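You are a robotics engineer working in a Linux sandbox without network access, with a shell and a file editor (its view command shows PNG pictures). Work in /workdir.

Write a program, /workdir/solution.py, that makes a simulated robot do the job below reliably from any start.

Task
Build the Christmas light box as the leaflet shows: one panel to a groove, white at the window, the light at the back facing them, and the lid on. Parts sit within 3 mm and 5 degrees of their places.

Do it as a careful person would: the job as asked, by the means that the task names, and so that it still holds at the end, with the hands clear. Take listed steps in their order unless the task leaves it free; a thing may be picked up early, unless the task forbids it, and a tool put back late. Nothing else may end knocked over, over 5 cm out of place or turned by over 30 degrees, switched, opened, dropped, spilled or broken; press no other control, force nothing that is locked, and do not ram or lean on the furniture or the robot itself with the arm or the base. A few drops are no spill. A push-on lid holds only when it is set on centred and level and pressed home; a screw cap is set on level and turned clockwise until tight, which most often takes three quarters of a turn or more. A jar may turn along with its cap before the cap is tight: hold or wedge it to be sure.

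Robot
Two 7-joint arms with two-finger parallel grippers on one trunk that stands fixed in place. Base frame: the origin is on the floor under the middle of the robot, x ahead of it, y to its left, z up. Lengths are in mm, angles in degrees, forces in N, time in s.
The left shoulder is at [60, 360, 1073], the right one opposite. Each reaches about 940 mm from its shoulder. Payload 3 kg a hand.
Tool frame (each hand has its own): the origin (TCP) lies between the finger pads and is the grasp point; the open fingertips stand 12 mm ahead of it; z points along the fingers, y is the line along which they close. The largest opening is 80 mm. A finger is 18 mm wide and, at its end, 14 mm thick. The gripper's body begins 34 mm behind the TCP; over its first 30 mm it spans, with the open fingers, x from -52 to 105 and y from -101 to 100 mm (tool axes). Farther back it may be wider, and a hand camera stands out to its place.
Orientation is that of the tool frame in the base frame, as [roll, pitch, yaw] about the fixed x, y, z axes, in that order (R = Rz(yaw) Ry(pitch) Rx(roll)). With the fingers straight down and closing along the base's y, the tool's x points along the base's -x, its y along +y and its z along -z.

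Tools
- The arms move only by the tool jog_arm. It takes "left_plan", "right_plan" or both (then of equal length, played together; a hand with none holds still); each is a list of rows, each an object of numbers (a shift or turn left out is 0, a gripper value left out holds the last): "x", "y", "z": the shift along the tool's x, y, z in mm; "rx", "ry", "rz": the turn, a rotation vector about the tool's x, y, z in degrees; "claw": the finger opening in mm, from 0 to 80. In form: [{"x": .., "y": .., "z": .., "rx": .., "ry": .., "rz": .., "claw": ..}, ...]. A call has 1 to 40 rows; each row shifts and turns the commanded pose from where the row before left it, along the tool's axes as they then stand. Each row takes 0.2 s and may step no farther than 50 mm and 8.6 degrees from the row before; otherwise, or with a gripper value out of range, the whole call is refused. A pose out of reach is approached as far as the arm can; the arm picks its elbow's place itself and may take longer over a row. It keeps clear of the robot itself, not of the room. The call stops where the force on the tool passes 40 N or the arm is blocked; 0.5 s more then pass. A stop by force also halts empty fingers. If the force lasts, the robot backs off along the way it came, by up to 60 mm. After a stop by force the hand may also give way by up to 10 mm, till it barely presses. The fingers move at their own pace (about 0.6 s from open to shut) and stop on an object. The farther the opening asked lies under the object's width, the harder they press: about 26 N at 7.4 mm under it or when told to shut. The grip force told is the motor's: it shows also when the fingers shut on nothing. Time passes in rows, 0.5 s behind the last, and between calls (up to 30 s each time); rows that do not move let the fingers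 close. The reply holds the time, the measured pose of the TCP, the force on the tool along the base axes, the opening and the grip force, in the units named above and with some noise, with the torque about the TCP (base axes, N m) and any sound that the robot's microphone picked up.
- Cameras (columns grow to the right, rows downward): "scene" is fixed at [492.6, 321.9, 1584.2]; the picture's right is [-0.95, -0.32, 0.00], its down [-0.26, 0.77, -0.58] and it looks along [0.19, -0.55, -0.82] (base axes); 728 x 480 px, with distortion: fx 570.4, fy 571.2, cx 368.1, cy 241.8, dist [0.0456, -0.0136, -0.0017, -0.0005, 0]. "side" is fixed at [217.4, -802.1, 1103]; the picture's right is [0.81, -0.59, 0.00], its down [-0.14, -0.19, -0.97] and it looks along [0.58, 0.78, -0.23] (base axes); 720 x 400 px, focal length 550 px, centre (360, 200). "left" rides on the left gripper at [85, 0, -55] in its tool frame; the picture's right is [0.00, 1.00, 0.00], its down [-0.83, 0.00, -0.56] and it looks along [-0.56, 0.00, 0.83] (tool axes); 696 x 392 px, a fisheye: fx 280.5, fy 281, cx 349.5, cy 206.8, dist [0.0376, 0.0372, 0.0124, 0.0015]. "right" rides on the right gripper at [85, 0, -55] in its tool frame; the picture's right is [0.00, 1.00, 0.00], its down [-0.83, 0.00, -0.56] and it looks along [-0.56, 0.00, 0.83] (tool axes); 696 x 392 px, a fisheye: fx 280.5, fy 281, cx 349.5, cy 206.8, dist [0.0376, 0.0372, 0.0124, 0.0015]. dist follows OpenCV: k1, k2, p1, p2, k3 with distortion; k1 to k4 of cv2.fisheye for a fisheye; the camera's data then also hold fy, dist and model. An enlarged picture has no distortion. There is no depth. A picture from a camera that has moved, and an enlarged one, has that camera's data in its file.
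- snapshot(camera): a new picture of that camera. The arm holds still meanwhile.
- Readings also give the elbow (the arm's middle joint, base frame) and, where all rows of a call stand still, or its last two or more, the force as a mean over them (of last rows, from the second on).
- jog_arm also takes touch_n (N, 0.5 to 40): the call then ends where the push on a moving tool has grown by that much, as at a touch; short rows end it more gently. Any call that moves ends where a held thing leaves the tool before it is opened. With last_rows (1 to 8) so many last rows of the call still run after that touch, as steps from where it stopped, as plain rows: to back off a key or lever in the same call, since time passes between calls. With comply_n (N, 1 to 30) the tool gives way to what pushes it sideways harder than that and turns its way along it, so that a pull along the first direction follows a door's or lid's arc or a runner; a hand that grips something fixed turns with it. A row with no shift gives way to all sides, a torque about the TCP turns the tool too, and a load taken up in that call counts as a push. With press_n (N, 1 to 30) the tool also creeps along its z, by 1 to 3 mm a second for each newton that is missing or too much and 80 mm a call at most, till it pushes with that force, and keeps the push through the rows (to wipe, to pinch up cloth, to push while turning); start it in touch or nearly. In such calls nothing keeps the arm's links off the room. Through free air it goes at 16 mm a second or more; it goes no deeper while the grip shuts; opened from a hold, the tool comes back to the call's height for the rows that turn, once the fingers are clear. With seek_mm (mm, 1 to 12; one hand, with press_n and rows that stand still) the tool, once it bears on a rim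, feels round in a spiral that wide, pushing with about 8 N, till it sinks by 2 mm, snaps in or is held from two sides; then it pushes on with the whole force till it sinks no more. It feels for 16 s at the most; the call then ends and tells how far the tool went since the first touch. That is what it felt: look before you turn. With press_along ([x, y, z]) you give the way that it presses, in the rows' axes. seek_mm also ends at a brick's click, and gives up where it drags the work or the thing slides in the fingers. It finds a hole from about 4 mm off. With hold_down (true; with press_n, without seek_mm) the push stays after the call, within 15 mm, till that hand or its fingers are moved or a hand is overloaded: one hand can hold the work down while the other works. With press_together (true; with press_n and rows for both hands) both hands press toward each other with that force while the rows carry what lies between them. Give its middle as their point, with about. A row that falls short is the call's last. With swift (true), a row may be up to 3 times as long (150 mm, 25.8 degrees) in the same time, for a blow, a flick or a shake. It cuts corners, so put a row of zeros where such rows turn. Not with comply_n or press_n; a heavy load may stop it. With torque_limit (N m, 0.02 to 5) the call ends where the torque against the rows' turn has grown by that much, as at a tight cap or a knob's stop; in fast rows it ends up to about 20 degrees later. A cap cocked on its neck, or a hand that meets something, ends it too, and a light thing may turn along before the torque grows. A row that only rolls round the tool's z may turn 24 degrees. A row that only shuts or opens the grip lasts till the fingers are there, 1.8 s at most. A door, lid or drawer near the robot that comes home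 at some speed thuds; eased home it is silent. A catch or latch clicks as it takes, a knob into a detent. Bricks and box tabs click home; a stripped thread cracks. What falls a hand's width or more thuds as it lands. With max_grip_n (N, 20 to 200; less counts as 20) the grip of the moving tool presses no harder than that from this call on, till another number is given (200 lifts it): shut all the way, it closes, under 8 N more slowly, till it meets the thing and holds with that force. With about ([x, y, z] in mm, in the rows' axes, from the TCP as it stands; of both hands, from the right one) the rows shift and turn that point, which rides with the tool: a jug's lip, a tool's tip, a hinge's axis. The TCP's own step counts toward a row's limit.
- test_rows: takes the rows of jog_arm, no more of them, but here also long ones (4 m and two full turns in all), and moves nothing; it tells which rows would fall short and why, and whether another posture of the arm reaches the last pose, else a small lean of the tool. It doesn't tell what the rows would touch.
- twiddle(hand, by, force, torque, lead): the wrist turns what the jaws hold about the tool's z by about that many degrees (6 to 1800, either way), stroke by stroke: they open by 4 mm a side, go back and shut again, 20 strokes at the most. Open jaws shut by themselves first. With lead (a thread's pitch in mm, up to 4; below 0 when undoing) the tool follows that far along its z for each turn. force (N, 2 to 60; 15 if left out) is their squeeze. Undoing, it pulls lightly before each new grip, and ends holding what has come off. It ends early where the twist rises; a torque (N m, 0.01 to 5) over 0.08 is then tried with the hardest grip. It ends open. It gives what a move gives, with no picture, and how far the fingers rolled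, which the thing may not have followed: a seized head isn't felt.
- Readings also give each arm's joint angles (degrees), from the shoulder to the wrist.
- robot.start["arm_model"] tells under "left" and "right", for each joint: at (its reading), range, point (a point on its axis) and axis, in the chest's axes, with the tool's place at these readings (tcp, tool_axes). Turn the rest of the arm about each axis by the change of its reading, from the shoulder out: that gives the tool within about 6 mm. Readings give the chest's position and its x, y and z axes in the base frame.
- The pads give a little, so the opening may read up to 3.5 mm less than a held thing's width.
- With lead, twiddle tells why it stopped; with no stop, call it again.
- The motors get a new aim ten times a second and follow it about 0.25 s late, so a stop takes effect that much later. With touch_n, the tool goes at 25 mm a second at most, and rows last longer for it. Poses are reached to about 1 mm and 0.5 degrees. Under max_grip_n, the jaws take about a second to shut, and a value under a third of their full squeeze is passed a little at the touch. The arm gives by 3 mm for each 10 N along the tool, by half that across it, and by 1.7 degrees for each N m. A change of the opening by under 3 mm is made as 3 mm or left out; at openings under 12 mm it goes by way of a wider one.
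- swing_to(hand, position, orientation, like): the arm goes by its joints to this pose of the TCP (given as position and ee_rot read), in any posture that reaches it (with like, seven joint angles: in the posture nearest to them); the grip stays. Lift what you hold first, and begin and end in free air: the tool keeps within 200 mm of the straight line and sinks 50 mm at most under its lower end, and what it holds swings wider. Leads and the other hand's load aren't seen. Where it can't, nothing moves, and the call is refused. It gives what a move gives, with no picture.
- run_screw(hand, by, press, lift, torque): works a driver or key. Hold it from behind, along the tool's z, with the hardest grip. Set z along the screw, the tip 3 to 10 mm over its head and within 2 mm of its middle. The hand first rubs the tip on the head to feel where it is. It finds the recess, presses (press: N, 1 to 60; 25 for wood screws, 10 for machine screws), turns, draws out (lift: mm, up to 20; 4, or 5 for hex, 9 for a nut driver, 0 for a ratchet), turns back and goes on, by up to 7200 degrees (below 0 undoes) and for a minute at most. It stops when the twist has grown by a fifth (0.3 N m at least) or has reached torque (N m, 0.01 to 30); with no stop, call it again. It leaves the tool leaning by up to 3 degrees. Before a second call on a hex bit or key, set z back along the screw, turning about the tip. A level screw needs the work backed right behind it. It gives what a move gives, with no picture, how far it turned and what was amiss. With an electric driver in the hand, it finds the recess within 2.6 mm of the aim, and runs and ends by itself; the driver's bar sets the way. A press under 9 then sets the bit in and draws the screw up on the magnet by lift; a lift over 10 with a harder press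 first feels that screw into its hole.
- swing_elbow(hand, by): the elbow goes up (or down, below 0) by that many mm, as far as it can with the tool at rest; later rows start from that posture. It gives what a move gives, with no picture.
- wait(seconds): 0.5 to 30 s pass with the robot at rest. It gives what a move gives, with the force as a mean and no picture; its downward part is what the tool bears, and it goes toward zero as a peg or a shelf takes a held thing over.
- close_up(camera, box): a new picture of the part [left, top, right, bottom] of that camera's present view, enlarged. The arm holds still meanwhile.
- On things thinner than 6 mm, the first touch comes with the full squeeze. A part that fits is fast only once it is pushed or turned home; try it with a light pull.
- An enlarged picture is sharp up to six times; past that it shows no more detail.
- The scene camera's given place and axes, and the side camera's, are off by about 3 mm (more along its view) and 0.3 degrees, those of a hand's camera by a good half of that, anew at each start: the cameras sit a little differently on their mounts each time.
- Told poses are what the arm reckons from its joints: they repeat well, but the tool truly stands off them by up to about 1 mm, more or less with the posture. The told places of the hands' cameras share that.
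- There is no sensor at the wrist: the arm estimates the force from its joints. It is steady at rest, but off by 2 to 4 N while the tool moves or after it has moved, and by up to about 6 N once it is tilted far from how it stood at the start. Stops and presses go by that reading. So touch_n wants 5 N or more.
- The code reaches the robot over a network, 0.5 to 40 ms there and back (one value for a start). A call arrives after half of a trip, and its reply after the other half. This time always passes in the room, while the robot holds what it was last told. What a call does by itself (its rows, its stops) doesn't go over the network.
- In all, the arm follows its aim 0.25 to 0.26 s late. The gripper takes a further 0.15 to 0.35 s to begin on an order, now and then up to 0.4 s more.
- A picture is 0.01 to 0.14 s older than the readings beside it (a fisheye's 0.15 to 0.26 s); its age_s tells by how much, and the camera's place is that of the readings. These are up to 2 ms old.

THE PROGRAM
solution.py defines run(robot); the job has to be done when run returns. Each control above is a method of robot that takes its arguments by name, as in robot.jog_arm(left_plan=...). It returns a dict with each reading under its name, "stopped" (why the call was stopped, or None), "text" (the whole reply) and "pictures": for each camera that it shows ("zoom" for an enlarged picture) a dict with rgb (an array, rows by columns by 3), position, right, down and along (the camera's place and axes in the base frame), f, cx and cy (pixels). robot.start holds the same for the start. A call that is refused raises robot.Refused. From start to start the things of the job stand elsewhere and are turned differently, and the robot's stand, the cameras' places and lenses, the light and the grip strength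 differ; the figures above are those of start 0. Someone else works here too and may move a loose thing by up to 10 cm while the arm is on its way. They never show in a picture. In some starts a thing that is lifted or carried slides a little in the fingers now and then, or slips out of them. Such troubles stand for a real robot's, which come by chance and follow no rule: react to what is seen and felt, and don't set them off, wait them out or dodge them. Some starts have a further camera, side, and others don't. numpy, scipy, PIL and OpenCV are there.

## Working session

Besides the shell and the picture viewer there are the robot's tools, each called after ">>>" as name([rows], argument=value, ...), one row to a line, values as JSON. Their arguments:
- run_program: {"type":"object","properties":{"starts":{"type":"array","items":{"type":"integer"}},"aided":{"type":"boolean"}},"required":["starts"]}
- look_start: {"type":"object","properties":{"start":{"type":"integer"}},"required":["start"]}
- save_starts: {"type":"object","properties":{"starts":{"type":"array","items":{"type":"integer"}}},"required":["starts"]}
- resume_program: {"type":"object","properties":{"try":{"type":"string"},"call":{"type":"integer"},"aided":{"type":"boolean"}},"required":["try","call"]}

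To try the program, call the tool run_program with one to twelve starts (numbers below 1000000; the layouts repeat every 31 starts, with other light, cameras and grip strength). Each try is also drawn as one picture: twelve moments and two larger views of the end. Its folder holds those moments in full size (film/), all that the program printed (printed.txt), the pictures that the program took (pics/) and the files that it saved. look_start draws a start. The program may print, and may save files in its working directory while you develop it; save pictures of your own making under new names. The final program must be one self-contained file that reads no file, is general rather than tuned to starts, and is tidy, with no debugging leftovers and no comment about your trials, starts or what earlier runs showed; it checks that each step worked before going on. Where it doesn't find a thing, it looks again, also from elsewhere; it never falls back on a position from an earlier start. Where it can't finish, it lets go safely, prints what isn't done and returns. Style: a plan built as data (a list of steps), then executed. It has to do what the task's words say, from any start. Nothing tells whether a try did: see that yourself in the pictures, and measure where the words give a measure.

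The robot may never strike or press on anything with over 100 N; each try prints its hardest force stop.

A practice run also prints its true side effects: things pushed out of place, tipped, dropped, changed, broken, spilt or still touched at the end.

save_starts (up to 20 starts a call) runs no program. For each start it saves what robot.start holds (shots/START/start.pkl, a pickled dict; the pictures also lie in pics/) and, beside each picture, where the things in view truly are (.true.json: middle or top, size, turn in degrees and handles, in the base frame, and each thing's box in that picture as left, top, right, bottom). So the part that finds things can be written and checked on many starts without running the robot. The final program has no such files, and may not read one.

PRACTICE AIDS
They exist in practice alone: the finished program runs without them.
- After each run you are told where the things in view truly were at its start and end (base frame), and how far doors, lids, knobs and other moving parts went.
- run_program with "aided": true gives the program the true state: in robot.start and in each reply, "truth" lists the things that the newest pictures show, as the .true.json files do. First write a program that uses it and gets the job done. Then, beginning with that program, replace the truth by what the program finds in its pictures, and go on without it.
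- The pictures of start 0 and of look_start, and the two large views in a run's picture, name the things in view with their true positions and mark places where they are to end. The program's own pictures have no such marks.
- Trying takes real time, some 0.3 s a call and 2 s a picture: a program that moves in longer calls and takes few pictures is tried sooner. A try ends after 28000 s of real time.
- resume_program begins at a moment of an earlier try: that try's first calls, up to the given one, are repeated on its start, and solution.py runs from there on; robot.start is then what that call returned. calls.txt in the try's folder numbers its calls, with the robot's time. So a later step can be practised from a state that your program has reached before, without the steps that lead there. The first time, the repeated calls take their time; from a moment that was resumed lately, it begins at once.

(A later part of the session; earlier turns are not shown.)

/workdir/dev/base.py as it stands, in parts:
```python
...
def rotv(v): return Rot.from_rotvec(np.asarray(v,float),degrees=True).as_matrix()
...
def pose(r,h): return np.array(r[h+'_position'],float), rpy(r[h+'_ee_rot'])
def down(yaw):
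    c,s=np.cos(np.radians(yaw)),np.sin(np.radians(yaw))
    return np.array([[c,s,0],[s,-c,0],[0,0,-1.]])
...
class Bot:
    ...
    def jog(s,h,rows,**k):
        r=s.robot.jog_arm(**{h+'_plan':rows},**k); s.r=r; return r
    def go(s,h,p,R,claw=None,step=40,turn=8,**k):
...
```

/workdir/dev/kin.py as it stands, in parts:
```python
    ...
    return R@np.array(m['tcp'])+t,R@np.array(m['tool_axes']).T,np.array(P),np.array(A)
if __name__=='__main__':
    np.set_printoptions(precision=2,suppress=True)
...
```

>>> run_program(starts=[1], aided=true)

```text
start 1: the program ran to its end; ended at 16 s after 18 calls; force stops 0; side effects: none; picture: runs/004_start1/film.png
truly, at the start (base frame, mm): light box case middle [783.0, -155.0, 789.0], turned -92.0 degrees; white snowman panel middle [626.0, 4.0, 793.0], turned -90.0 degrees; green fir panel middle [763.0, -362.0, 793.0], turned -100.0 degrees; red cottage panel middle [633.0, -340.0, 793.0], turned -100.0 degrees; gold deer panel middle [758.0, 4.0, 793.0], turned -90.0 degrees; teal forest panel middle [692.0, 4.0, 793.0], turned -90.0 degrees; purple mountain panel middle [698.0, -351.0, 793.0], turned -100.0 degrees; blue sky panel middle [823.0, 4.0, 793.0], turned -90.0 degrees; light panel middle [831.0, -373.0, 793.0], turned -100.0 degrees; red light box lid middle [635.0, -173.0, 757.0], turned -93.0 degrees; slotted stand middle [733.0, -357.0, 750.0], turned -100.0 degrees; low wall middle [707.0, 675.0, 774.0], turned -90.0 degrees; battery tea light middle [610.0, 300.0, 760.0], turned -90.0 degrees; low wall middle [753.0, 675.0, 774.0], turned -90.0 degrees; wall stand middle [730.0, 675.0, 749.0], turned -90.0 degrees; snowy base middle [755.0, 470.0, 749.0], turned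 -90.0 degrees
truly, at the end (base frame, mm): light box case middle [783.0, -155.0, 789.0], turned -92.0 degrees; white snowman panel middle [626.0, 4.0, 793.0], turned -90.0 degrees; green fir panel middle [763.0, -362.0, 793.0], turned -100.0 degrees; red cottage panel middle [633.0, -340.0, 793.0], turned -100.0 degrees; gold deer panel middle [758.0, 4.0, 793.0], turned -90.0 degrees; teal forest panel middle [692.0, 4.0, 793.0], turned -90.0 degrees; purple mountain panel middle [698.0, -351.0, 793.0], turned -100.0 degrees; blue sky panel middle [823.0, 4.0, 793.0], turned -90.0 degrees; light panel middle [831.0, -373.0, 793.0], turned -100.0 degrees; red light box lid middle [635.0, -173.0, 757.0], turned -93.0 degrees; light box leaflet middle [989.0, -104.0, 873.0], turned -89.0 degrees; slotted stand middle [733.0, -357.0, 750.0], turned -100.0 degrees; slotted stand middle [727.0, 4.0, 750.0], turned -90.0 degrees; low wall middle [707.0, 675.0, 774.0], turned -90.0 degrees; battery tea light middle [610.0, 300.0, 760.0], turned -90.0 degrees; low wall middle [753.0, 675.0, 774.0], turned -90.0 degrees
80.0]
right_contact_force: [-0.9, 0.6, -1.3]
right_moment: [-0.05, -0.03, 0.06]
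right_width: 80.0
right_gripper_force: 0.1
right_joint angles: [3.2, 13.3, 7.8, 112.2, -2.3, 54.8, 12.1]
right_elbow: [211.2, -340.0, 1362.0]
right joints allow a turn about the tool's z of: [110.0, -250.0]
chest position: [-0.2, 0.1, 1072.8]
chest axes: [[1.0, 0.0001, 0.0002], [-0.0001, 1.0, 0.0], [-0.0002, 0.0, 1.0]]
['stopped', 'text', 'time', 'left_position', 'left_ee_rot', 'left_contact_force', 'left_moment', 'left_width', 'left_gripper_force', 'left_joint angles', 'left_elbow', 'right_position', 'right_ee_rot', 'right_contact_force', 'right_moment', 'right_width', 'right_gripper_force', 'right_joint angles', 'right_elbow', "right joints allow a turn about the tool's z of", 'chest position', 'chest axes', 'truth', 'pictures']
go right t=4.8 to [ 783. -155.  960.] err [-0.6 -0.2  0. ] rot [-0.1  0.1  0.1] F [-0.7, 1.0, -2.2] w 80.0 stop None q [3.1, 45.3, 19.3, 69.4, -14.8, 67.7, -67.5] pics []
2.41 times; it has an f, cx and cy of its own ['stopped', 'text', '2.41 times; it has an f, cx and cy of its own', 'truth', 'pictures']
go right t=6.3 to [ 783. -155.  900.] err [ 0.6 -0.1  1.3] rot [ 0.2 -0.2  0.1] F [-0.1, 2.8, 0.1] w 0.0 stop None q [3.2, 49.1, 18.5, 71.8, -15.7, 61.3, -67.0] pics []
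go right t=7.8 to [ 783. -155.  960.] err [ 0.6  0.6 -0.2] rot [-0.  -0.  -0.3] F [-1.6, 2.4, -0.7] w 80.0 stop None q [3.3, 45.5, 19.1, 69.1, -14.6, 67.6, -67.1] pics []
go right t=9.6 to [ 820. -360.  900.] err [-0.6  0.2  0.2] rot [0.2 0.1 0.3] F [-1.5, 1.6, -0.4] w 80.0 stop None q [-10.6, 50.8, 16.1, 68.2, -13.7, 62.9, -84.2] pics []

go right t=10.4 to [ 840. -360.  900.] err [ 0.9 -0.7  0. ] rot [-0.4 -0.2 -0.2] F [-0.9, 2.8, -0.8] w 80.0 stop None q [-8.6, 56.5, 15.2, 57.8, -14.2, 67.1, -84.3] pics []

go right t=11.1 to [ 850. -360.  900.] err [-0.5 -0.3 -0.5] rot [ 0.1  0.1 -0.2] F [-1.7, 1.1, -0.8] w 80.0 stop None q [-7.7, 60.0, 15.2, 51.3, -13.9, 70.2, -85.0] pics []

go right t=12.0 to [ 860. -360.  900.] err [-0.1  0.   0.1] rot [0.1 0.2 0.3] F [-0.9, 1.2, -2.7] w 80.0 stop None q [-6.2, 65.2, 14.8, 41.6, -13.9, 74.6, -86.3] pics []

go right t=12.8 to [ 870. -360.  900.] err [-3.4 -0.4 -0.4] rot [ 0.1 -0.1 -0. ] F [0.7, 1.9, -1.2] w 80.0 stop None q [-4.3, 71.8, 14.2, 29.2, -13.6, 79.7, -87.2] pics []

go right t=15.8 to [ 780. -200.  960.] err [ 0.6  0.1 -0.6] rot [-0.2 -0.1 -0.3] F [0.4, 0.4, -1.3] w 80.0 stop None q [11.9, 40.6, 0.9, 75.2, -0.9, 64.1, 13.3] pics []
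```

```bash
cd /workdir; ls runs/004_start1/pics; cat > dev/mont.py <<'E'
import sys,cv2,numpy as np
def mont(fs,out,cols=2):
    ims=[cv2.imread(f) if isinstance(f,str) else f for f in fs]
    H=max(i.shape[0] for i in ims);W=max(i.shape[1] for i in ims)
    rows=(len(ims)+cols-1)//cols
    M=np.zeros((H*rows,W*cols,3),np.uint8)
    for k,i in enumerate(ims):
        r,c=divmod(k,cols);M[r*H:r*H+i.shape[0],c*W:c*W+i.shape[1]]=i
        if isinstance(fs[k],str): cv2.putText(M,fs[k].split('/')[-1][:-4],(c*W+3,r*H+14),0,.45,(0,255,255),1)
    cv2.imwrite(out,M)
if __name__=='__main__': mont(sys.argv[3:],sys.argv[1],int(sys.argv[2]))
E
python3 dev/mont.py w/a.png 2 $(ls runs/004_start1/pics/*.png | grep -v /000_); cat runs/004_start1/pics/*zoom.json; head -c 1500 runs/004_start1/printed.txt; grep -h -o '{"name": "light box leaflet[^}]*}' shots/*/pics/*.true.json | sort -u | head -30
```

```text
000_left.json
000_left.png
000_right.json
000_right.png
000_scene.json
000_scene.png
000_side.json
000_side.png
003_right.json
003_right.png
004_zoom.json
004_zoom.png
007_zoom.json
007_zoom.png
008_zoom.json
008_zoom.png
009_zoom.json
009_zoom.png
017_scene.json
017_scene.png
018_side.json
018_side.png
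020_right.json
020_right.png
{"position": [782.6, -240.5, 1015.7], "right": [-1.0, -0.0032, 0.0023], "down": [-0.0014, 0.827, 0.5622], "along": [-0.0037, 0.5622, -0.827], "f": 675.3, "cx": 346.2, "cy": 88.2, "age_s": 0.239}{"position": [783.6, -240.5, 956.4], "right": [-1.0, -0.0028, -0.0027], "down": [-0.0039, 0.8248, 0.5654], "along": [0.0007, 0.5655, -0.8248], "f": 523.4, "cx": 346.5, "cy": 191.6, "age_s": 0.236}{"position": [783.6, -240.5, 956.4], "right": [-1.0, -0.0028, -0.0027], "down": [-0.0039, 0.8248, 0.5654], "along": [0.0007, 0.5655, -0.8248], "f": 1044.1, "cx": 345.5, "cy": -233.2, "age_s": 0.242}{"position": [783.6, -240.5, 956.4], "right": [-1.0, -0.0028, -0.0027], "down": [-0.0038, 0.8248, 0.5654], "along": [0.0007, 0.5655, -0.8248], "f": 1178.4, "cx": 345.8, "cy": 311.8, "age_s": 0.229}go right t=1.8 to [ 650. -250. 1000.] err [ 0.3  0.2 -0.8] rot [-0.1  0.1  0. ] F [-0.9, 0.6, -1.3] w 80.0 stop None q [3.2, 13.3, 7.8, 112.2, -2.3, 54.8, 12.1] pics []
time: 1.8
left_position: [436.3, 544.2, 1024.8]
left_ee_rot: [-180.0, 0.0, 179.9]
left_contact_force: [1.8, 0.7, 0.9]
left_moment: [-0.12, 0.06, -0.02]
left_width: 80.0
left_gripper_force: 0.1
left_joint angles: [-22.9, -18.9, -3.1, 146.2, -1.2, 52.7, -25.2]
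left_elbow: [36.0, 354.9, 1399.0]
right_position: [650.3, -249.8, 999.2]
right_ee_rot: [-179.9, -0.1, 180.0]
right_contact_force: [-0.9, 0.6, -1.3]
right_moment: [-0.05, -0.03, 0.06]
right_width: 80.0
right_gripper_force: 0.1
right_joint angles: [3.2, 13.3, 7.8, 112.2, -2.3, 54.8, 12.1]
right_elbow: [211.2, -340.0, 1362.0]
right joints allow a turn about the tool's z of: [110.0, -250.0]
chest position: [-0.2, 0.1, 1072.8]
chest axes: [[1.0, 0.0001, 0.0002], [-0.0001, 1.0, 0.0], [-0.0002, 0.0, 1.0]]
['stopped', 'text', 'time', 'left_position', 'left_ee_rot', 'left_contact_force', 'left_moment', 'left_width', 'left_gripper_force', 'left_joint angles', 'left_elbow', 'right_position', 'right_ee_rot', 'right_contact_force', 'right_moment', 'right_width', 'right_gripper_force', 'right_joint angles', 'right_elbow', "right joints allow a turn about the tool's z of", 'chest position', 'chest axes', 'truth', 'pictures']
go right t=4.8 to [ 783. -155.  960.] err [-0.6 -0.2  0. ] rot [-0.1  0.1  0.1] F [-0.7, 1.0, -2.2] w 80.0 stop None q [3.1, 45.3, 19.3, 69.4, -14.8
```

View /workdir/w/a.png

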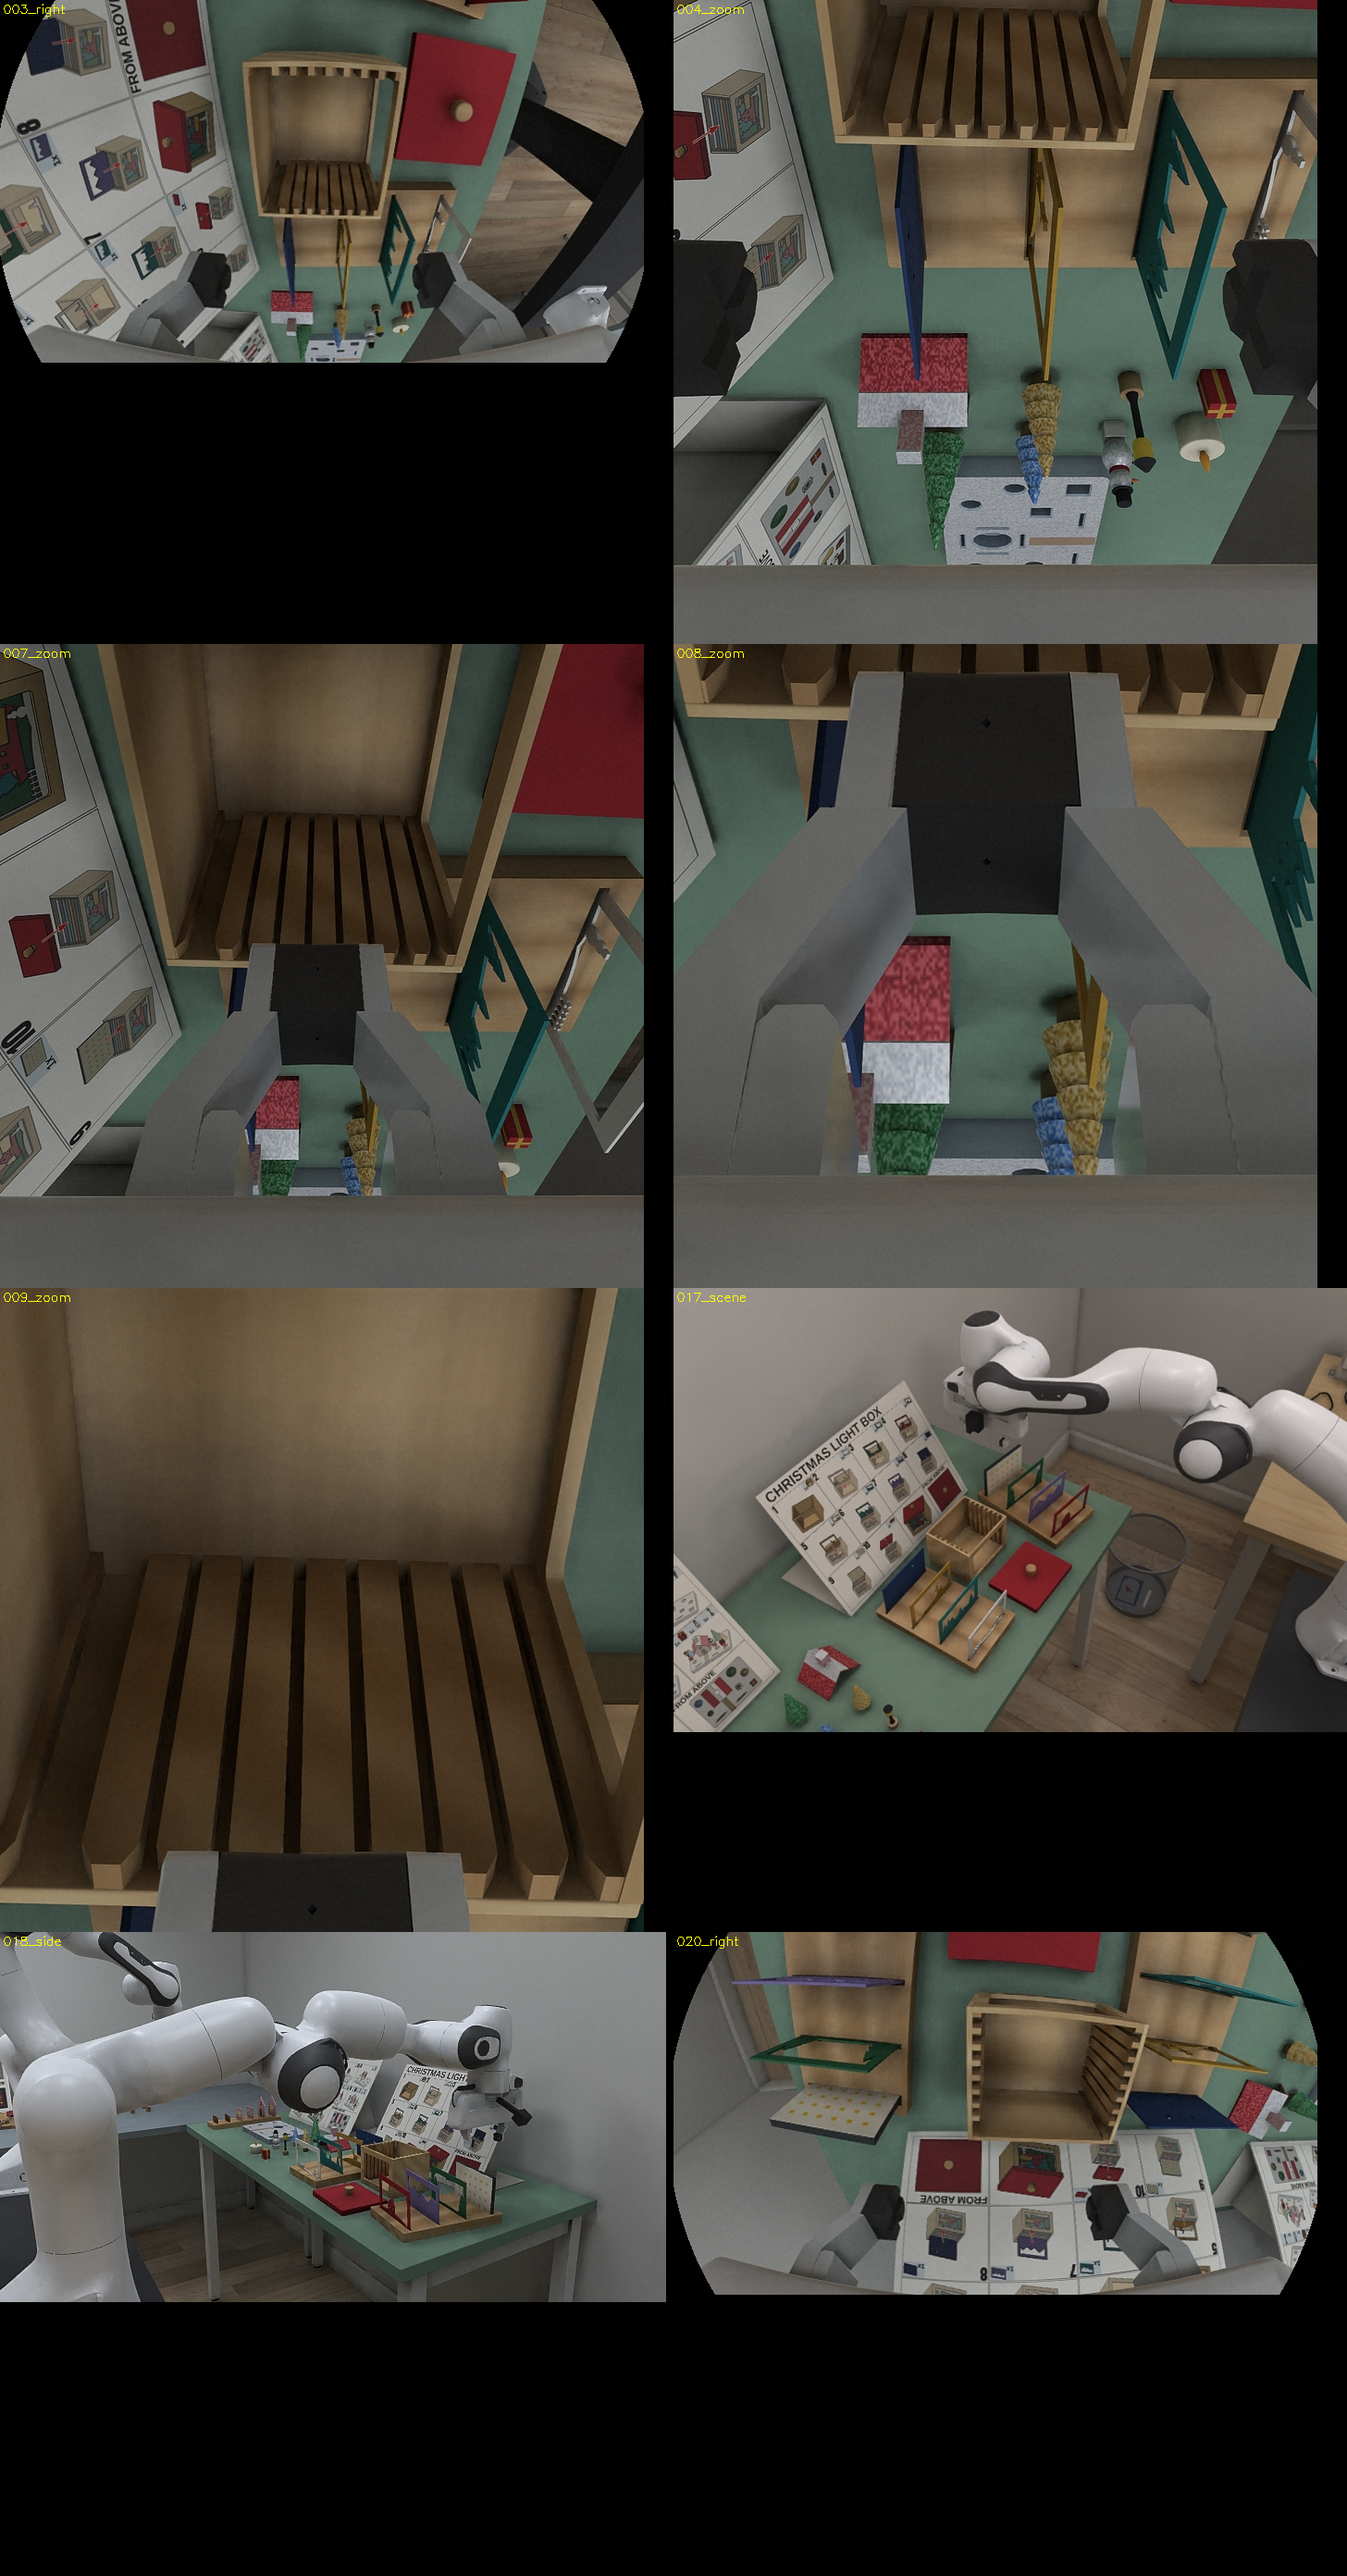

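```bash
cd /workdir; cat > dev/e2.py <<'E'
def run(robot):
    b=Bot(robot)
    def tr(cam='scene',names=None):
        r=robot.snapshot(camera=cam)
        for t in r['truth']:
            if any(w in t['name'] for w in (names or ['panel','light box','slotted'])): print('   ',t['name'],t['centre'],t['size'],t['yaw'],t['tilt'])
    T={t['name']:t for t in robot.start['truth']}
    H='right'
    w=T['white snowman panel']; c=np.array(w['centre']); R=down(w['yaw'])
    b.go(H,[c[0],c[1],900],R,claw=20)
    robot.snapshot(camera=H)
    b.go(H,[c[0],c[1],838],R,step=15)
    robot.close_up(camera=H,box=[250,130,450,392])
    r=b.jog(H,[dict(claw=0)]); print(r['text'])
    robot.close_up(camera=H,box=[250,130,450,392])
    b.go(H,[c[0]-60,c[1],838],R,step=6)
    tr(); robot.snapshot(camera='side')
    r=b.jog(H,[dict(claw=20)])
    b.go(H,[c[0]-60,c[1],920],R)
    tr()
    k=T['light box case']; c=np.array(k['centre']); y=k['yaw']
    n=np.array([np.sin(np.radians(y)),-np.cos(np.radians(y)),0])
    g=c+54.5*n; R=down(y)
    b.go(H,[g[0],g[1],900],R,claw=24)
    b.go(H,[g[0],g[1],832],R,step=15)
    r=b.jog(H,[dict(claw=0)]); print(r['text'])
    r=robot.wait(seconds=1); print(r[H+'_contact_force'],r[H+'_moment'])
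    b.go(H,[g[0],g[1],880],R,step=10)
    r=robot.wait(seconds=1); print(r[H+'_contact_force'],r[H+'_moment'])
    tr(); robot.snapshot(camera=H)
    y2=y+45; n=np.array([np.sin(np.radians(y2)),-np.cos(np.radians(y2)),0]); g=c+54.5*n
    b.go(H,[g[0],g[1],880],down(y2),step=10,turn=4)
    b.go(H,[g[0],g[1],832],down(y2),step=10)
    r=b.jog(H,[dict(claw=24)])
    b.go(H,[g[0],g[1],960],down(y2))
    tr()
    b.go(H,[600,-300,1000],down(180),claw=80)
    tr(H)
E
cat dev/base.py dev/e2.py > solution.py
```

```text
(no output)
```

>>> run_program(starts=[4], aided=true)

```text
start 4: the program ran to its end; ended at 32 s after 27 calls; force stops 0; side effects: none; picture: runs/005_start4/film.png
truly, at the start (base frame, mm): light box case middle [796.0, -161.0, 789.0], turned -94.0 degrees; white snowman panel middle [626.0, 2.0, 793.0], turned -71.0 degrees; green fir panel middle [801.0, -328.0, 793.0], turned -92.0 degrees; red cottage panel middle [670.0, -323.0, 793.0], turned -92.0 degrees; gold deer panel middle [750.0, 45.0, 793.0], turned -71.0 degrees; teal forest panel middle [688.0, 23.0, 793.0], turned -71.0 degrees; purple mountain panel middle [736.0, -326.0, 793.0], turned -92.0 degrees; blue sky panel middle [812.0, 67.0, 793.0], turned -71.0 degrees; light panel middle [870.0, -330.0, 793.0], turned -92.0 degrees; red light box lid middle [640.0, -165.0, 757.0], turned -90.0 degrees; slotted stand middle [771.0, -327.0, 750.0], turned -92.0 degrees; low wall middle [707.0, 675.0, 774.0], turned -90.0 degrees; battery tea light middle [610.0, 300.0, 760.0], turned -90.0 degrees; low wall middle [753.0, 675.0, 774.0], turned -90.0 degrees; wall stand middle [730.0, 675.0, 749.0], turned -90.0 degrees; snowy base middle [755.0, 470.0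, 749.0], turned -90.0 degrees
truly, at the end (base frame, mm): light box case middle [795.0, -161.0, 789.0], turned -49.0 degrees; white snowman panel middle [567.0, 1.0, 793.0], turned -71.0 degrees; green fir panel middle [801.0, -328.0, 793.0], turned -92.0 degrees; red cottage panel middle [670.0, -323.0, 793.0], turned -92.0 degrees; gold deer panel middle [689.0, 42.0, 793.0], turned -71.0 degrees; teal forest panel middle [627.0, 21.0, 793.0], turned -71.0 degrees; purple mountain panel middle [736.0, -326.0, 793.0], turned -92.0 degrees; blue sky panel middle [751.0, 63.0, 793.0], turned -71.0 degrees; light panel middle [870.0, -330.0, 793.0], turned -92.0 degrees; red light box lid middle [640.0, -165.0, 757.0], turned -90.0 degrees; slotted stand middle [771.0, -327.0, 750.0], turned -92.0 degrees; low wall middle [707.0, 675.0, 774.0], turned -90.0 degrees; slotted stand middle [661.0, 33.0, 750.0], turned -71.0 degrees; battery tea light middle [610.0, 300.0, 760.0], turned -90.0 degrees; low wall middle [753.0, 675.0, 774.0], turned -90.0 degrees; wall stand middle [730.0, 675.0, 749.0], turned -90.0 degrees
93.0, 265.0] -89.0 0
go right t=23.4 to [ 754.87 -196.76  880.  ] err [ 0.43 -0.94 -0.1 ] rot [ 0.12 -0.29 -0.4 ] F [0.4, 0.3, -2.0] w 3.9 stop None q [-2.9, 43.3, 20.2, 86.0, -17.1, 53.4, -108.2] pics []
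go right t=25.1 to [ 754.87 -196.76  832.  ] err [0.23 0.36 0.3 ] rot [-0.14  0.01  0.1 ] F [-0.9, 0.3, 0.4] w 3.9 stop None q [-1.9, 48.0, 19.0, 85.2, -18.6, 49.9, -107.8] pics []
go right t=27.6 to [ 754.87 -196.76  960.  ] err [-0.27  0.26 -0.7 ] rot [-0.08 -0.07  0.  ] F [1.2, -0.6, -0.6] w 24.2 stop None q [-3.7, 37.5, 22.0, 83.6, -15.1, 61.9, -109.6] pics []
    light box case [795.0, -161.0, 789.0] [133.0, 112.0, 98.0] -49.0 0
    white snowman panel [567.0, 1.0, 793.0] [124.0, 2.0, 92.0] -71.0 0
    green fir panel [801.0, -328.0, 793.0] [124.0, 2.0, 92.0] -92.0 3
    red cottage panel [670.0, -323.0, 793.0] [124.0, 2.0, 92.0] -92.0 3
    gold deer panel [689.0, 42.0, 793.0] [124.0, 2.0, 92.0] -71.0 5
    teal forest panel [627.0, 21.0, 793.0] [124.0, 2.0, 92.0] -71.0 4
    purple mountain panel [736.0, -326.0, 793.0] [124.0, 2.0, 92.0] -92.0 3
    blue sky panel [751.0, 63.0, 793.0] [124.0, 2.0, 92.0] -71.0 6
    light panel [870.0, -330.0, 793.0] [124.0, 10.0, 92.0] -92.0 0
    red light box lid [640.0, -165.0, 757.0] [141.0, 120.0, 34.0] -90.0 0
    slotted stand [771.0, -327.0, 750.0] [142.0, 240.0, 20.0] -92.0 0
    light box leaflet [1012.0, -175.0, 873.0] [420.0, 193.0, 265.0] -89.0 0
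    slotted stand [661.0, 33.0, 750.0] [142.0, 240.0, 20.0] -71.0 0
go right t=31.6 to [ 600. -300. 1000.] err [1.2 0.2 0.1] rot [-0.1  0.  -0.3] F [0.8, 0.1, -1.0] w 79.6 stop None q [0.2, 4.1, 6.2, 124.6, -0.7, 51.3, 7.2] pics []
    light box case [795.0, -161.0, 789.0] [133.0, 112.0, 98.0] -49.0 0
    white snowman panel [567.0, 1.0, 793.0] [124.0, 2.0, 92.0] -71.0 0
    green fir panel [801.0, -328.0, 793.0] [124.0, 2.0, 92.0] -92.0 3
    red cottage panel [670.0, -323.0, 793.0] [124.0, 2.0, 92.0] -92.0 3
    gold deer panel [689.0, 42.0, 793.0] [124.0, 2.0, 92.0] -71.0 5
    teal forest panel [627.0, 21.0, 793.0] [124.0, 2.0, 92.0] -71.0 4
    purple mountain panel [736.0, -326.0, 793.0] [124.0, 2.0, 92.0] -92.0 3
    blue sky panel [751.0, 63.0, 793.0] [124.0, 2.0, 92.0] -71.0 6
    light panel [870.0, -330.0, 793.0] [124.0, 10.0, 92.0] -92.0 0
    red light box lid [640.0, -165.0, 757.0] [141.0, 120.0, 34.0] -90.0 0
    slotted stand [771.0, -327.0, 750.0] [142.0, 240.0, 20.0] -92.0 0
    slotted stand [661.0, 33.0, 750.0] [142.0, 240.0, 20.0] -71.0 0
```

```bash
cd /workdir; grep -v '^left\|^chest\|^    .*panel' runs/005_start4/printed.txt | cut -c1-220; python3 dev/mont.py w/a.png 2 $(ls runs/005_start4/pics/*.png | grep -v /000_ | head -8)
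```

```text
go right t=3.4 to [626.   2. 900.] err [-0.4  0.3  0. ] rot [-0.32 -0.    0.2 ] F [0.6, -0.7, 0.9] w 19.5 stop None q [15.8, 34.3, 19.5, 97.8, -14.4, 50.6, -67.8] pics []
go right t=4.9 to [626.   2. 838.] err [ 0.2  0.1 -0.1] rot [ 0.48 -0.15 -0.1 ] F [1.2, -0.4, 1.0] w 19.5 stop None q [16.5, 40.1, 18.0, 98.3, -16.3, 43.8, -66.6] pics []
time: 6.1
right_position: [626.2, 2.1, 837.9]
right_ee_rot: [-179.6, 0.4, -71.0]
right_contact_force: [1.9, -0.2, 0.9]
right_mean force: [1.48, -0.35, 0.95]
right_moment: [0.03, 0.06, 0.29]
right_width: 1.2
right_gripper_force: 38.1
right_joint angles: [16.5, 40.1, 18.0, 98.4, -16.3, 43.7, -66.6]
right_elbow: [305.0, -261.0, 1264.1]
right joints allow a turn about the tool's z of: [220.0, -160.0]
go right t=8.9 to [566.   2. 838.] err [-0.4  0.3  0.1] rot [ 0.06  0.13 -0.2 ] F [2.2, -0.2, 0.4] w 1.2 stop None q [17.1, 33.1, 19.1, 110.7, -16.4, 38.8, -62.6] pics []
    light box case [796.0, -161.0, 789.0] [133.0, 112.0, 98.0] -94.0 0
    red light box lid [640.0, -165.0, 757.0] [141.0, 120.0, 34.0] -90.0 0
    slotted stand [661.0, 33.0, 750.0] [142.0, 240.0, 20.0] -71.0 0
go right t=11.3 to [566.   2. 920.] err [-0.2  0.3  0.6] rot [-0.13  0.06  0.2 ] F [1.5, -0.5, -1.3] w 20.3 stop None q [14.9, 24.6, 22.2, 110.4, -12.5, 47.4, -65.4] pics []
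    light box case [796.0, -161.0, 789.0] [133.0, 112.0, 98.0] -94.0 0
    red light box lid [640.0, -165.0, 757.0] [141.0, 120.0, 34.0] -90.0 0
    slotted stand [661.0, 33.0, 750.0] [142.0, 240.0, 20.0] -71.0 0
go right t=13.1 to [ 741.63 -157.2   900.  ] err [-0.23  0.1  -1.1 ] rot [ 0.1  -0.01 -0.2 ] F [0.5, 0.6, 0.1] w 24.2 stop None q [6.3, 40.1, 12.8, 86.6, -9.9, 54.4, -63.8] pics []
go right t=14.7 to [ 741.63 -157.2   832.  ] err [-0.03  0.4   0.  ] rot [ 0.   0.  -0.2] F [1.6, 0.2, 1.0] w 24.2 stop None q [7.0, 46.2, 11.8, 86.6, -11.3, 48.3, -63.0] pics []
time: 15.8
right_position: [741.5, -156.7, 832.2]
right_ee_rot: [180.0, 0.1, -93.8]
right_contact_force: [2.0, -1.2, 0.5]
right_mean force: [1.72, -1.23, 0.7]
right_moment: [0.17, 0.1, 0.2]
right_width: 3.9
right_gripper_force: 37.8
right_joint angles: [7.0, 46.2, 11.9, 86.6, -11.4, 48.4, -63.4]
right_elbow: [339.9, -309.1, 1233.0]
right joints allow a turn about the tool's z of: [210.0, -160.0]
[0.1, -2.4, 1.3] [0.31, 0.18, 0.08]
go right t=18.9 to [ 741.63 -157.2   880.  ] err [-0.83 -0.2  -0.2 ] rot [0.01 0.2  0.2 ] F [-0.1, 0.1, -1.6] w 3.9 stop None q [6.3, 41.6, 12.7, 86.9, -10.5, 52.8, -63.9] pics []
[-0.2, 0.1, -1.4] [0.06, 0.04, 0.14]
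    light box case [794.0, -161.0, 836.0] [133.0, 112.0, 98.0] -94.0 0
    red light box lid [640.0, -165.0, 757.0] [141.0, 120.0, 34.0] -90.0 0
    slotted stand [771.0, -327.0, 750.0] [142.0, 240.0, 20.0] -92.0 0
    slotted stand [661.0, 33.0, 750.0] [142.0, 240.0, 20.0] -71.0 0
    light box leaflet [1012.0, -175.0, 873.0] [420.0, 193.0, 265.0] -89.0 0
go right t=23.4 to [ 754.87 -196.76  880.  ] err [ 0.43 -0.94 -0.1 ] rot [ 0.12 -0.29 -0.4 ] F [0.4, 0.3, -2.0] w 3.9 stop None q [-2.9, 43.3, 20.2, 86.0, -17.1, 53.4, -108.2] pics []
go right t=25.1 to [ 754.87 -196.76  832.  ] err [0.23 0.36 0.3 ] rot [-0.14  0.01  0.1 ] F [-0.9, 0.3, 0.4] w 3.9 stop None q [-1.9, 48.0, 19.0, 85.2, -18.6, 49.9, -107.8] pics []
go right t=27.6 to [ 754.87 -196.76  960.  ] err [-0.27  0.26 -0.7 ] rot [-0.08 -0.07  0.  ] F [1.2, -0.6, -0.6] w 24.2 stop None q [-3.7, 37.5, 22.0, 83.6, -15.1, 61.9, -109.6] pics []
    light box case [795.0, -161.0, 789.0] [133.0, 112.0, 98.0] -49.0 0
    red light box lid [640.0, -165.0, 757.0] [141.0, 120.0, 34.0] -90.0 0
    slotted stand [771.0, -327.0, 750.0] [142.0, 240.0, 20.0] -92.0 0
    light box leaflet [1012.0, -175.0, 873.0] [420.0, 193.0, 265.0] -89.0 0
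    slotted stand [661.0, 33.0, 750.0] [142.0, 240.0, 20.0] -71.0 0
go right t=31.6 to [ 600. -300. 1000.] err [1.2 0.2 0.1] rot [-0.1  0.  -0.3] F [0.8, 0.1, -1.0] w 79.6 stop None q [0.2, 4.1, 6.2, 124.6, -0.7, 51.3, 7.2] pics []
    light box case [795.0, -161.0, 789.0] [133.0, 112.0, 98.0] -49.0 0
    red light box lid [640.0, -165.0, 757.0] [141.0, 120.0, 34.0] -90.0 0
    slotted stand [771.0, -327.0, 750.0] [142.0, 240.0, 20.0] -92.0 0
    slotted stand [661.0, 33.0, 750.0] [142.0, 240.0, 20.0] -71.0 0
```

View /workdir/w/a.png

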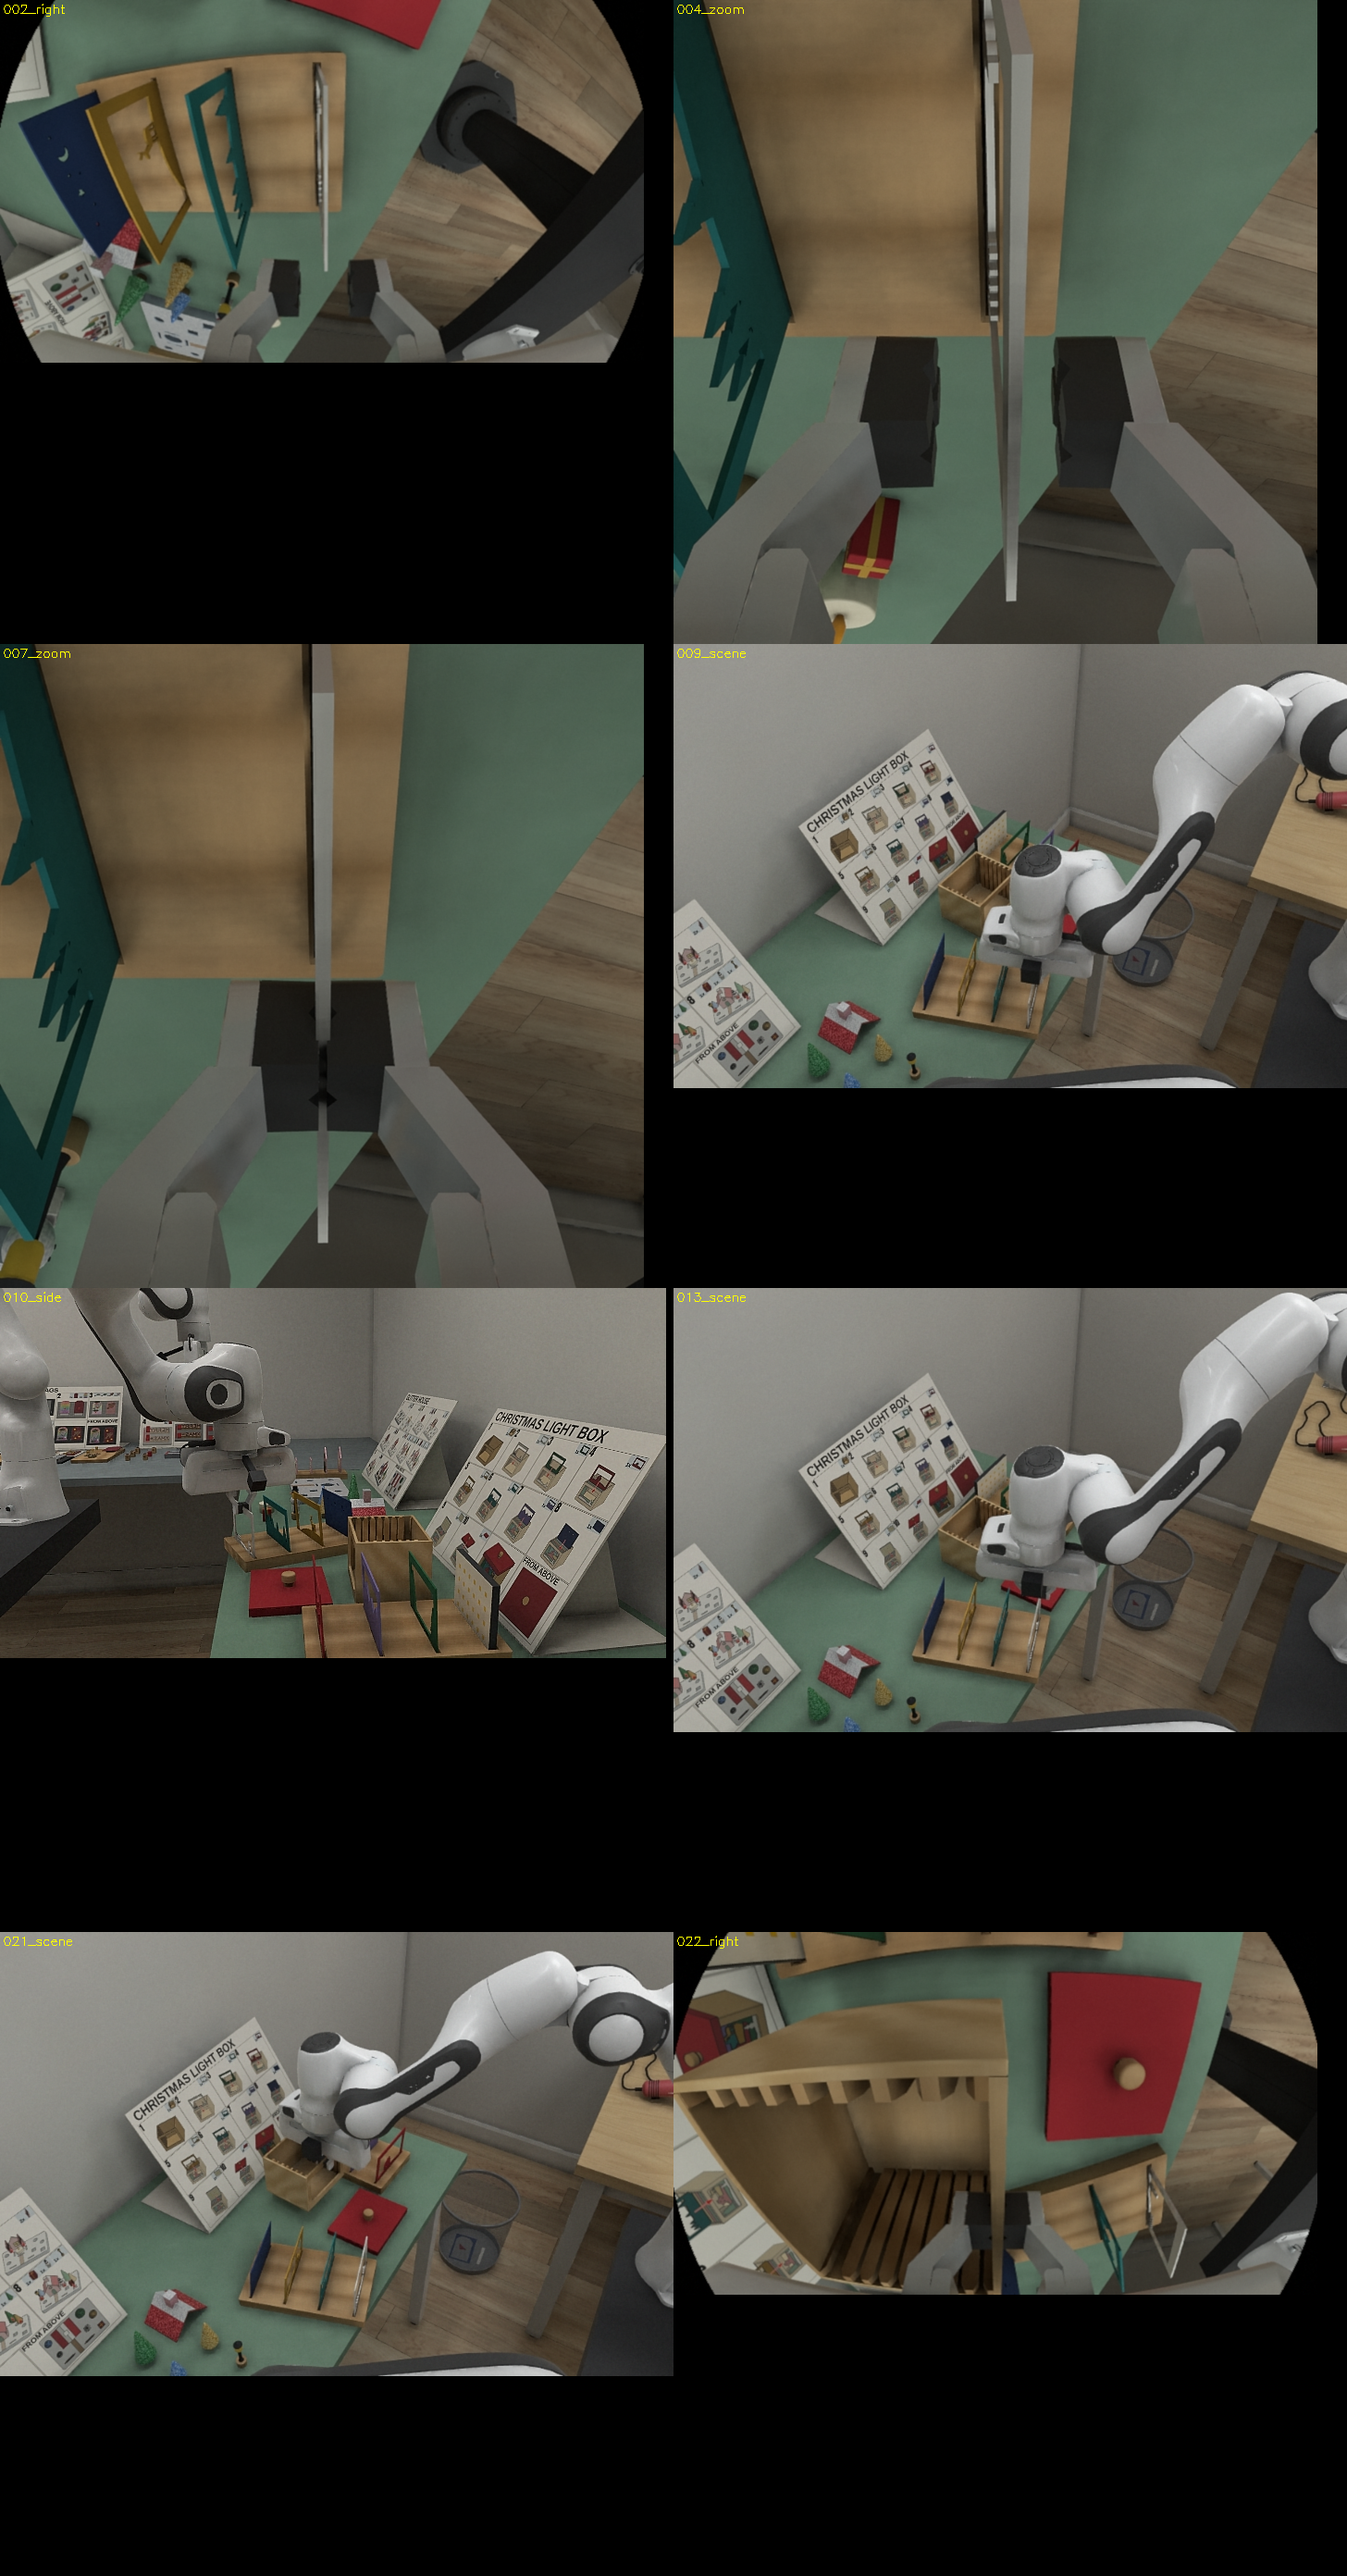

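```bash
cd /workdir; cat > dev/e3.py <<'E'
def run(robot):
    b=Bot(robot)
    T={t['name']:t for t in robot.start['truth']}
    H='right'
    def cam_at(pos,yaw,pitch):
        R=down(yaw)@rotv([0,pitch,0])
        b.go(H,np.array(pos)-R@[85,0,-55],R,claw=80); robot.wait(seconds=.5)
    k=T['light box case']; c=np.array(k['centre'])
    cam_at([c[0],c[1],1030],180,34)
    robot.close_up(camera=H,box=[235,95,465,320])
    robot.close_up(camera=H,box=[235,110,335,210])
    robot.close_up(camera=H,box=[235,205,335,305])
    cam_at([c[0],c[1]-50,1000],-92,20)
    robot.close_up(camera=H,box=[235,130,465,360])
    cam_at([640,-170,1030],180,34)
    robot.close_up(camera=H,box=[235,95,465,320])
    cam_at([730,-357,1060],180,34)
    robot.close_up(camera=H,box=[210,70,490,350])
    cam_at([730,4,1060],200,34)
    robot.close_up(camera=H,box=[210,70,490,350])
    b.go(H,[740,-160,950],down(-90))
    def show(tag,r):
        p,R=pose(r,H);print(tag,r['time'],p,Rot.from_matrix(R@down(-90).T).as_rotvec(degrees=True))
    for i in range(3): show('zero',b.jog(H,[dict(x=0),dict(x=0)]))
    show('wait',robot.wait(seconds=2))
    for ax in 'xyz':
        for i in range(6): show(ax+'+.25',b.jog(H,[{ax:.25},dict(x=0)]))
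        for i in range(4): show(ax+'-.25',b.jog(H,[{ax:-.25},dict(x=0)]))
    for i in range(5): show('rz+.1',b.jog(H,[{'rz':.1},dict(x=0)]))
    for i in range(5): show('rx+.1',b.jog(H,[{'rx':.1},dict(x=0)]))
    for i in range(8): show('z+5',b.jog(H,[{'z':5},dict(x=0)]))
    for i in range(3):
        show('z-40',b.jog(H,[{'z':-10}]*4+[dict(x=0)]));show('z+40',b.jog(H,[{'z':10}]*4+[dict(x=0)]))
E
cat dev/base.py dev/e3.py > solution.py
```

```text
(no output)
```

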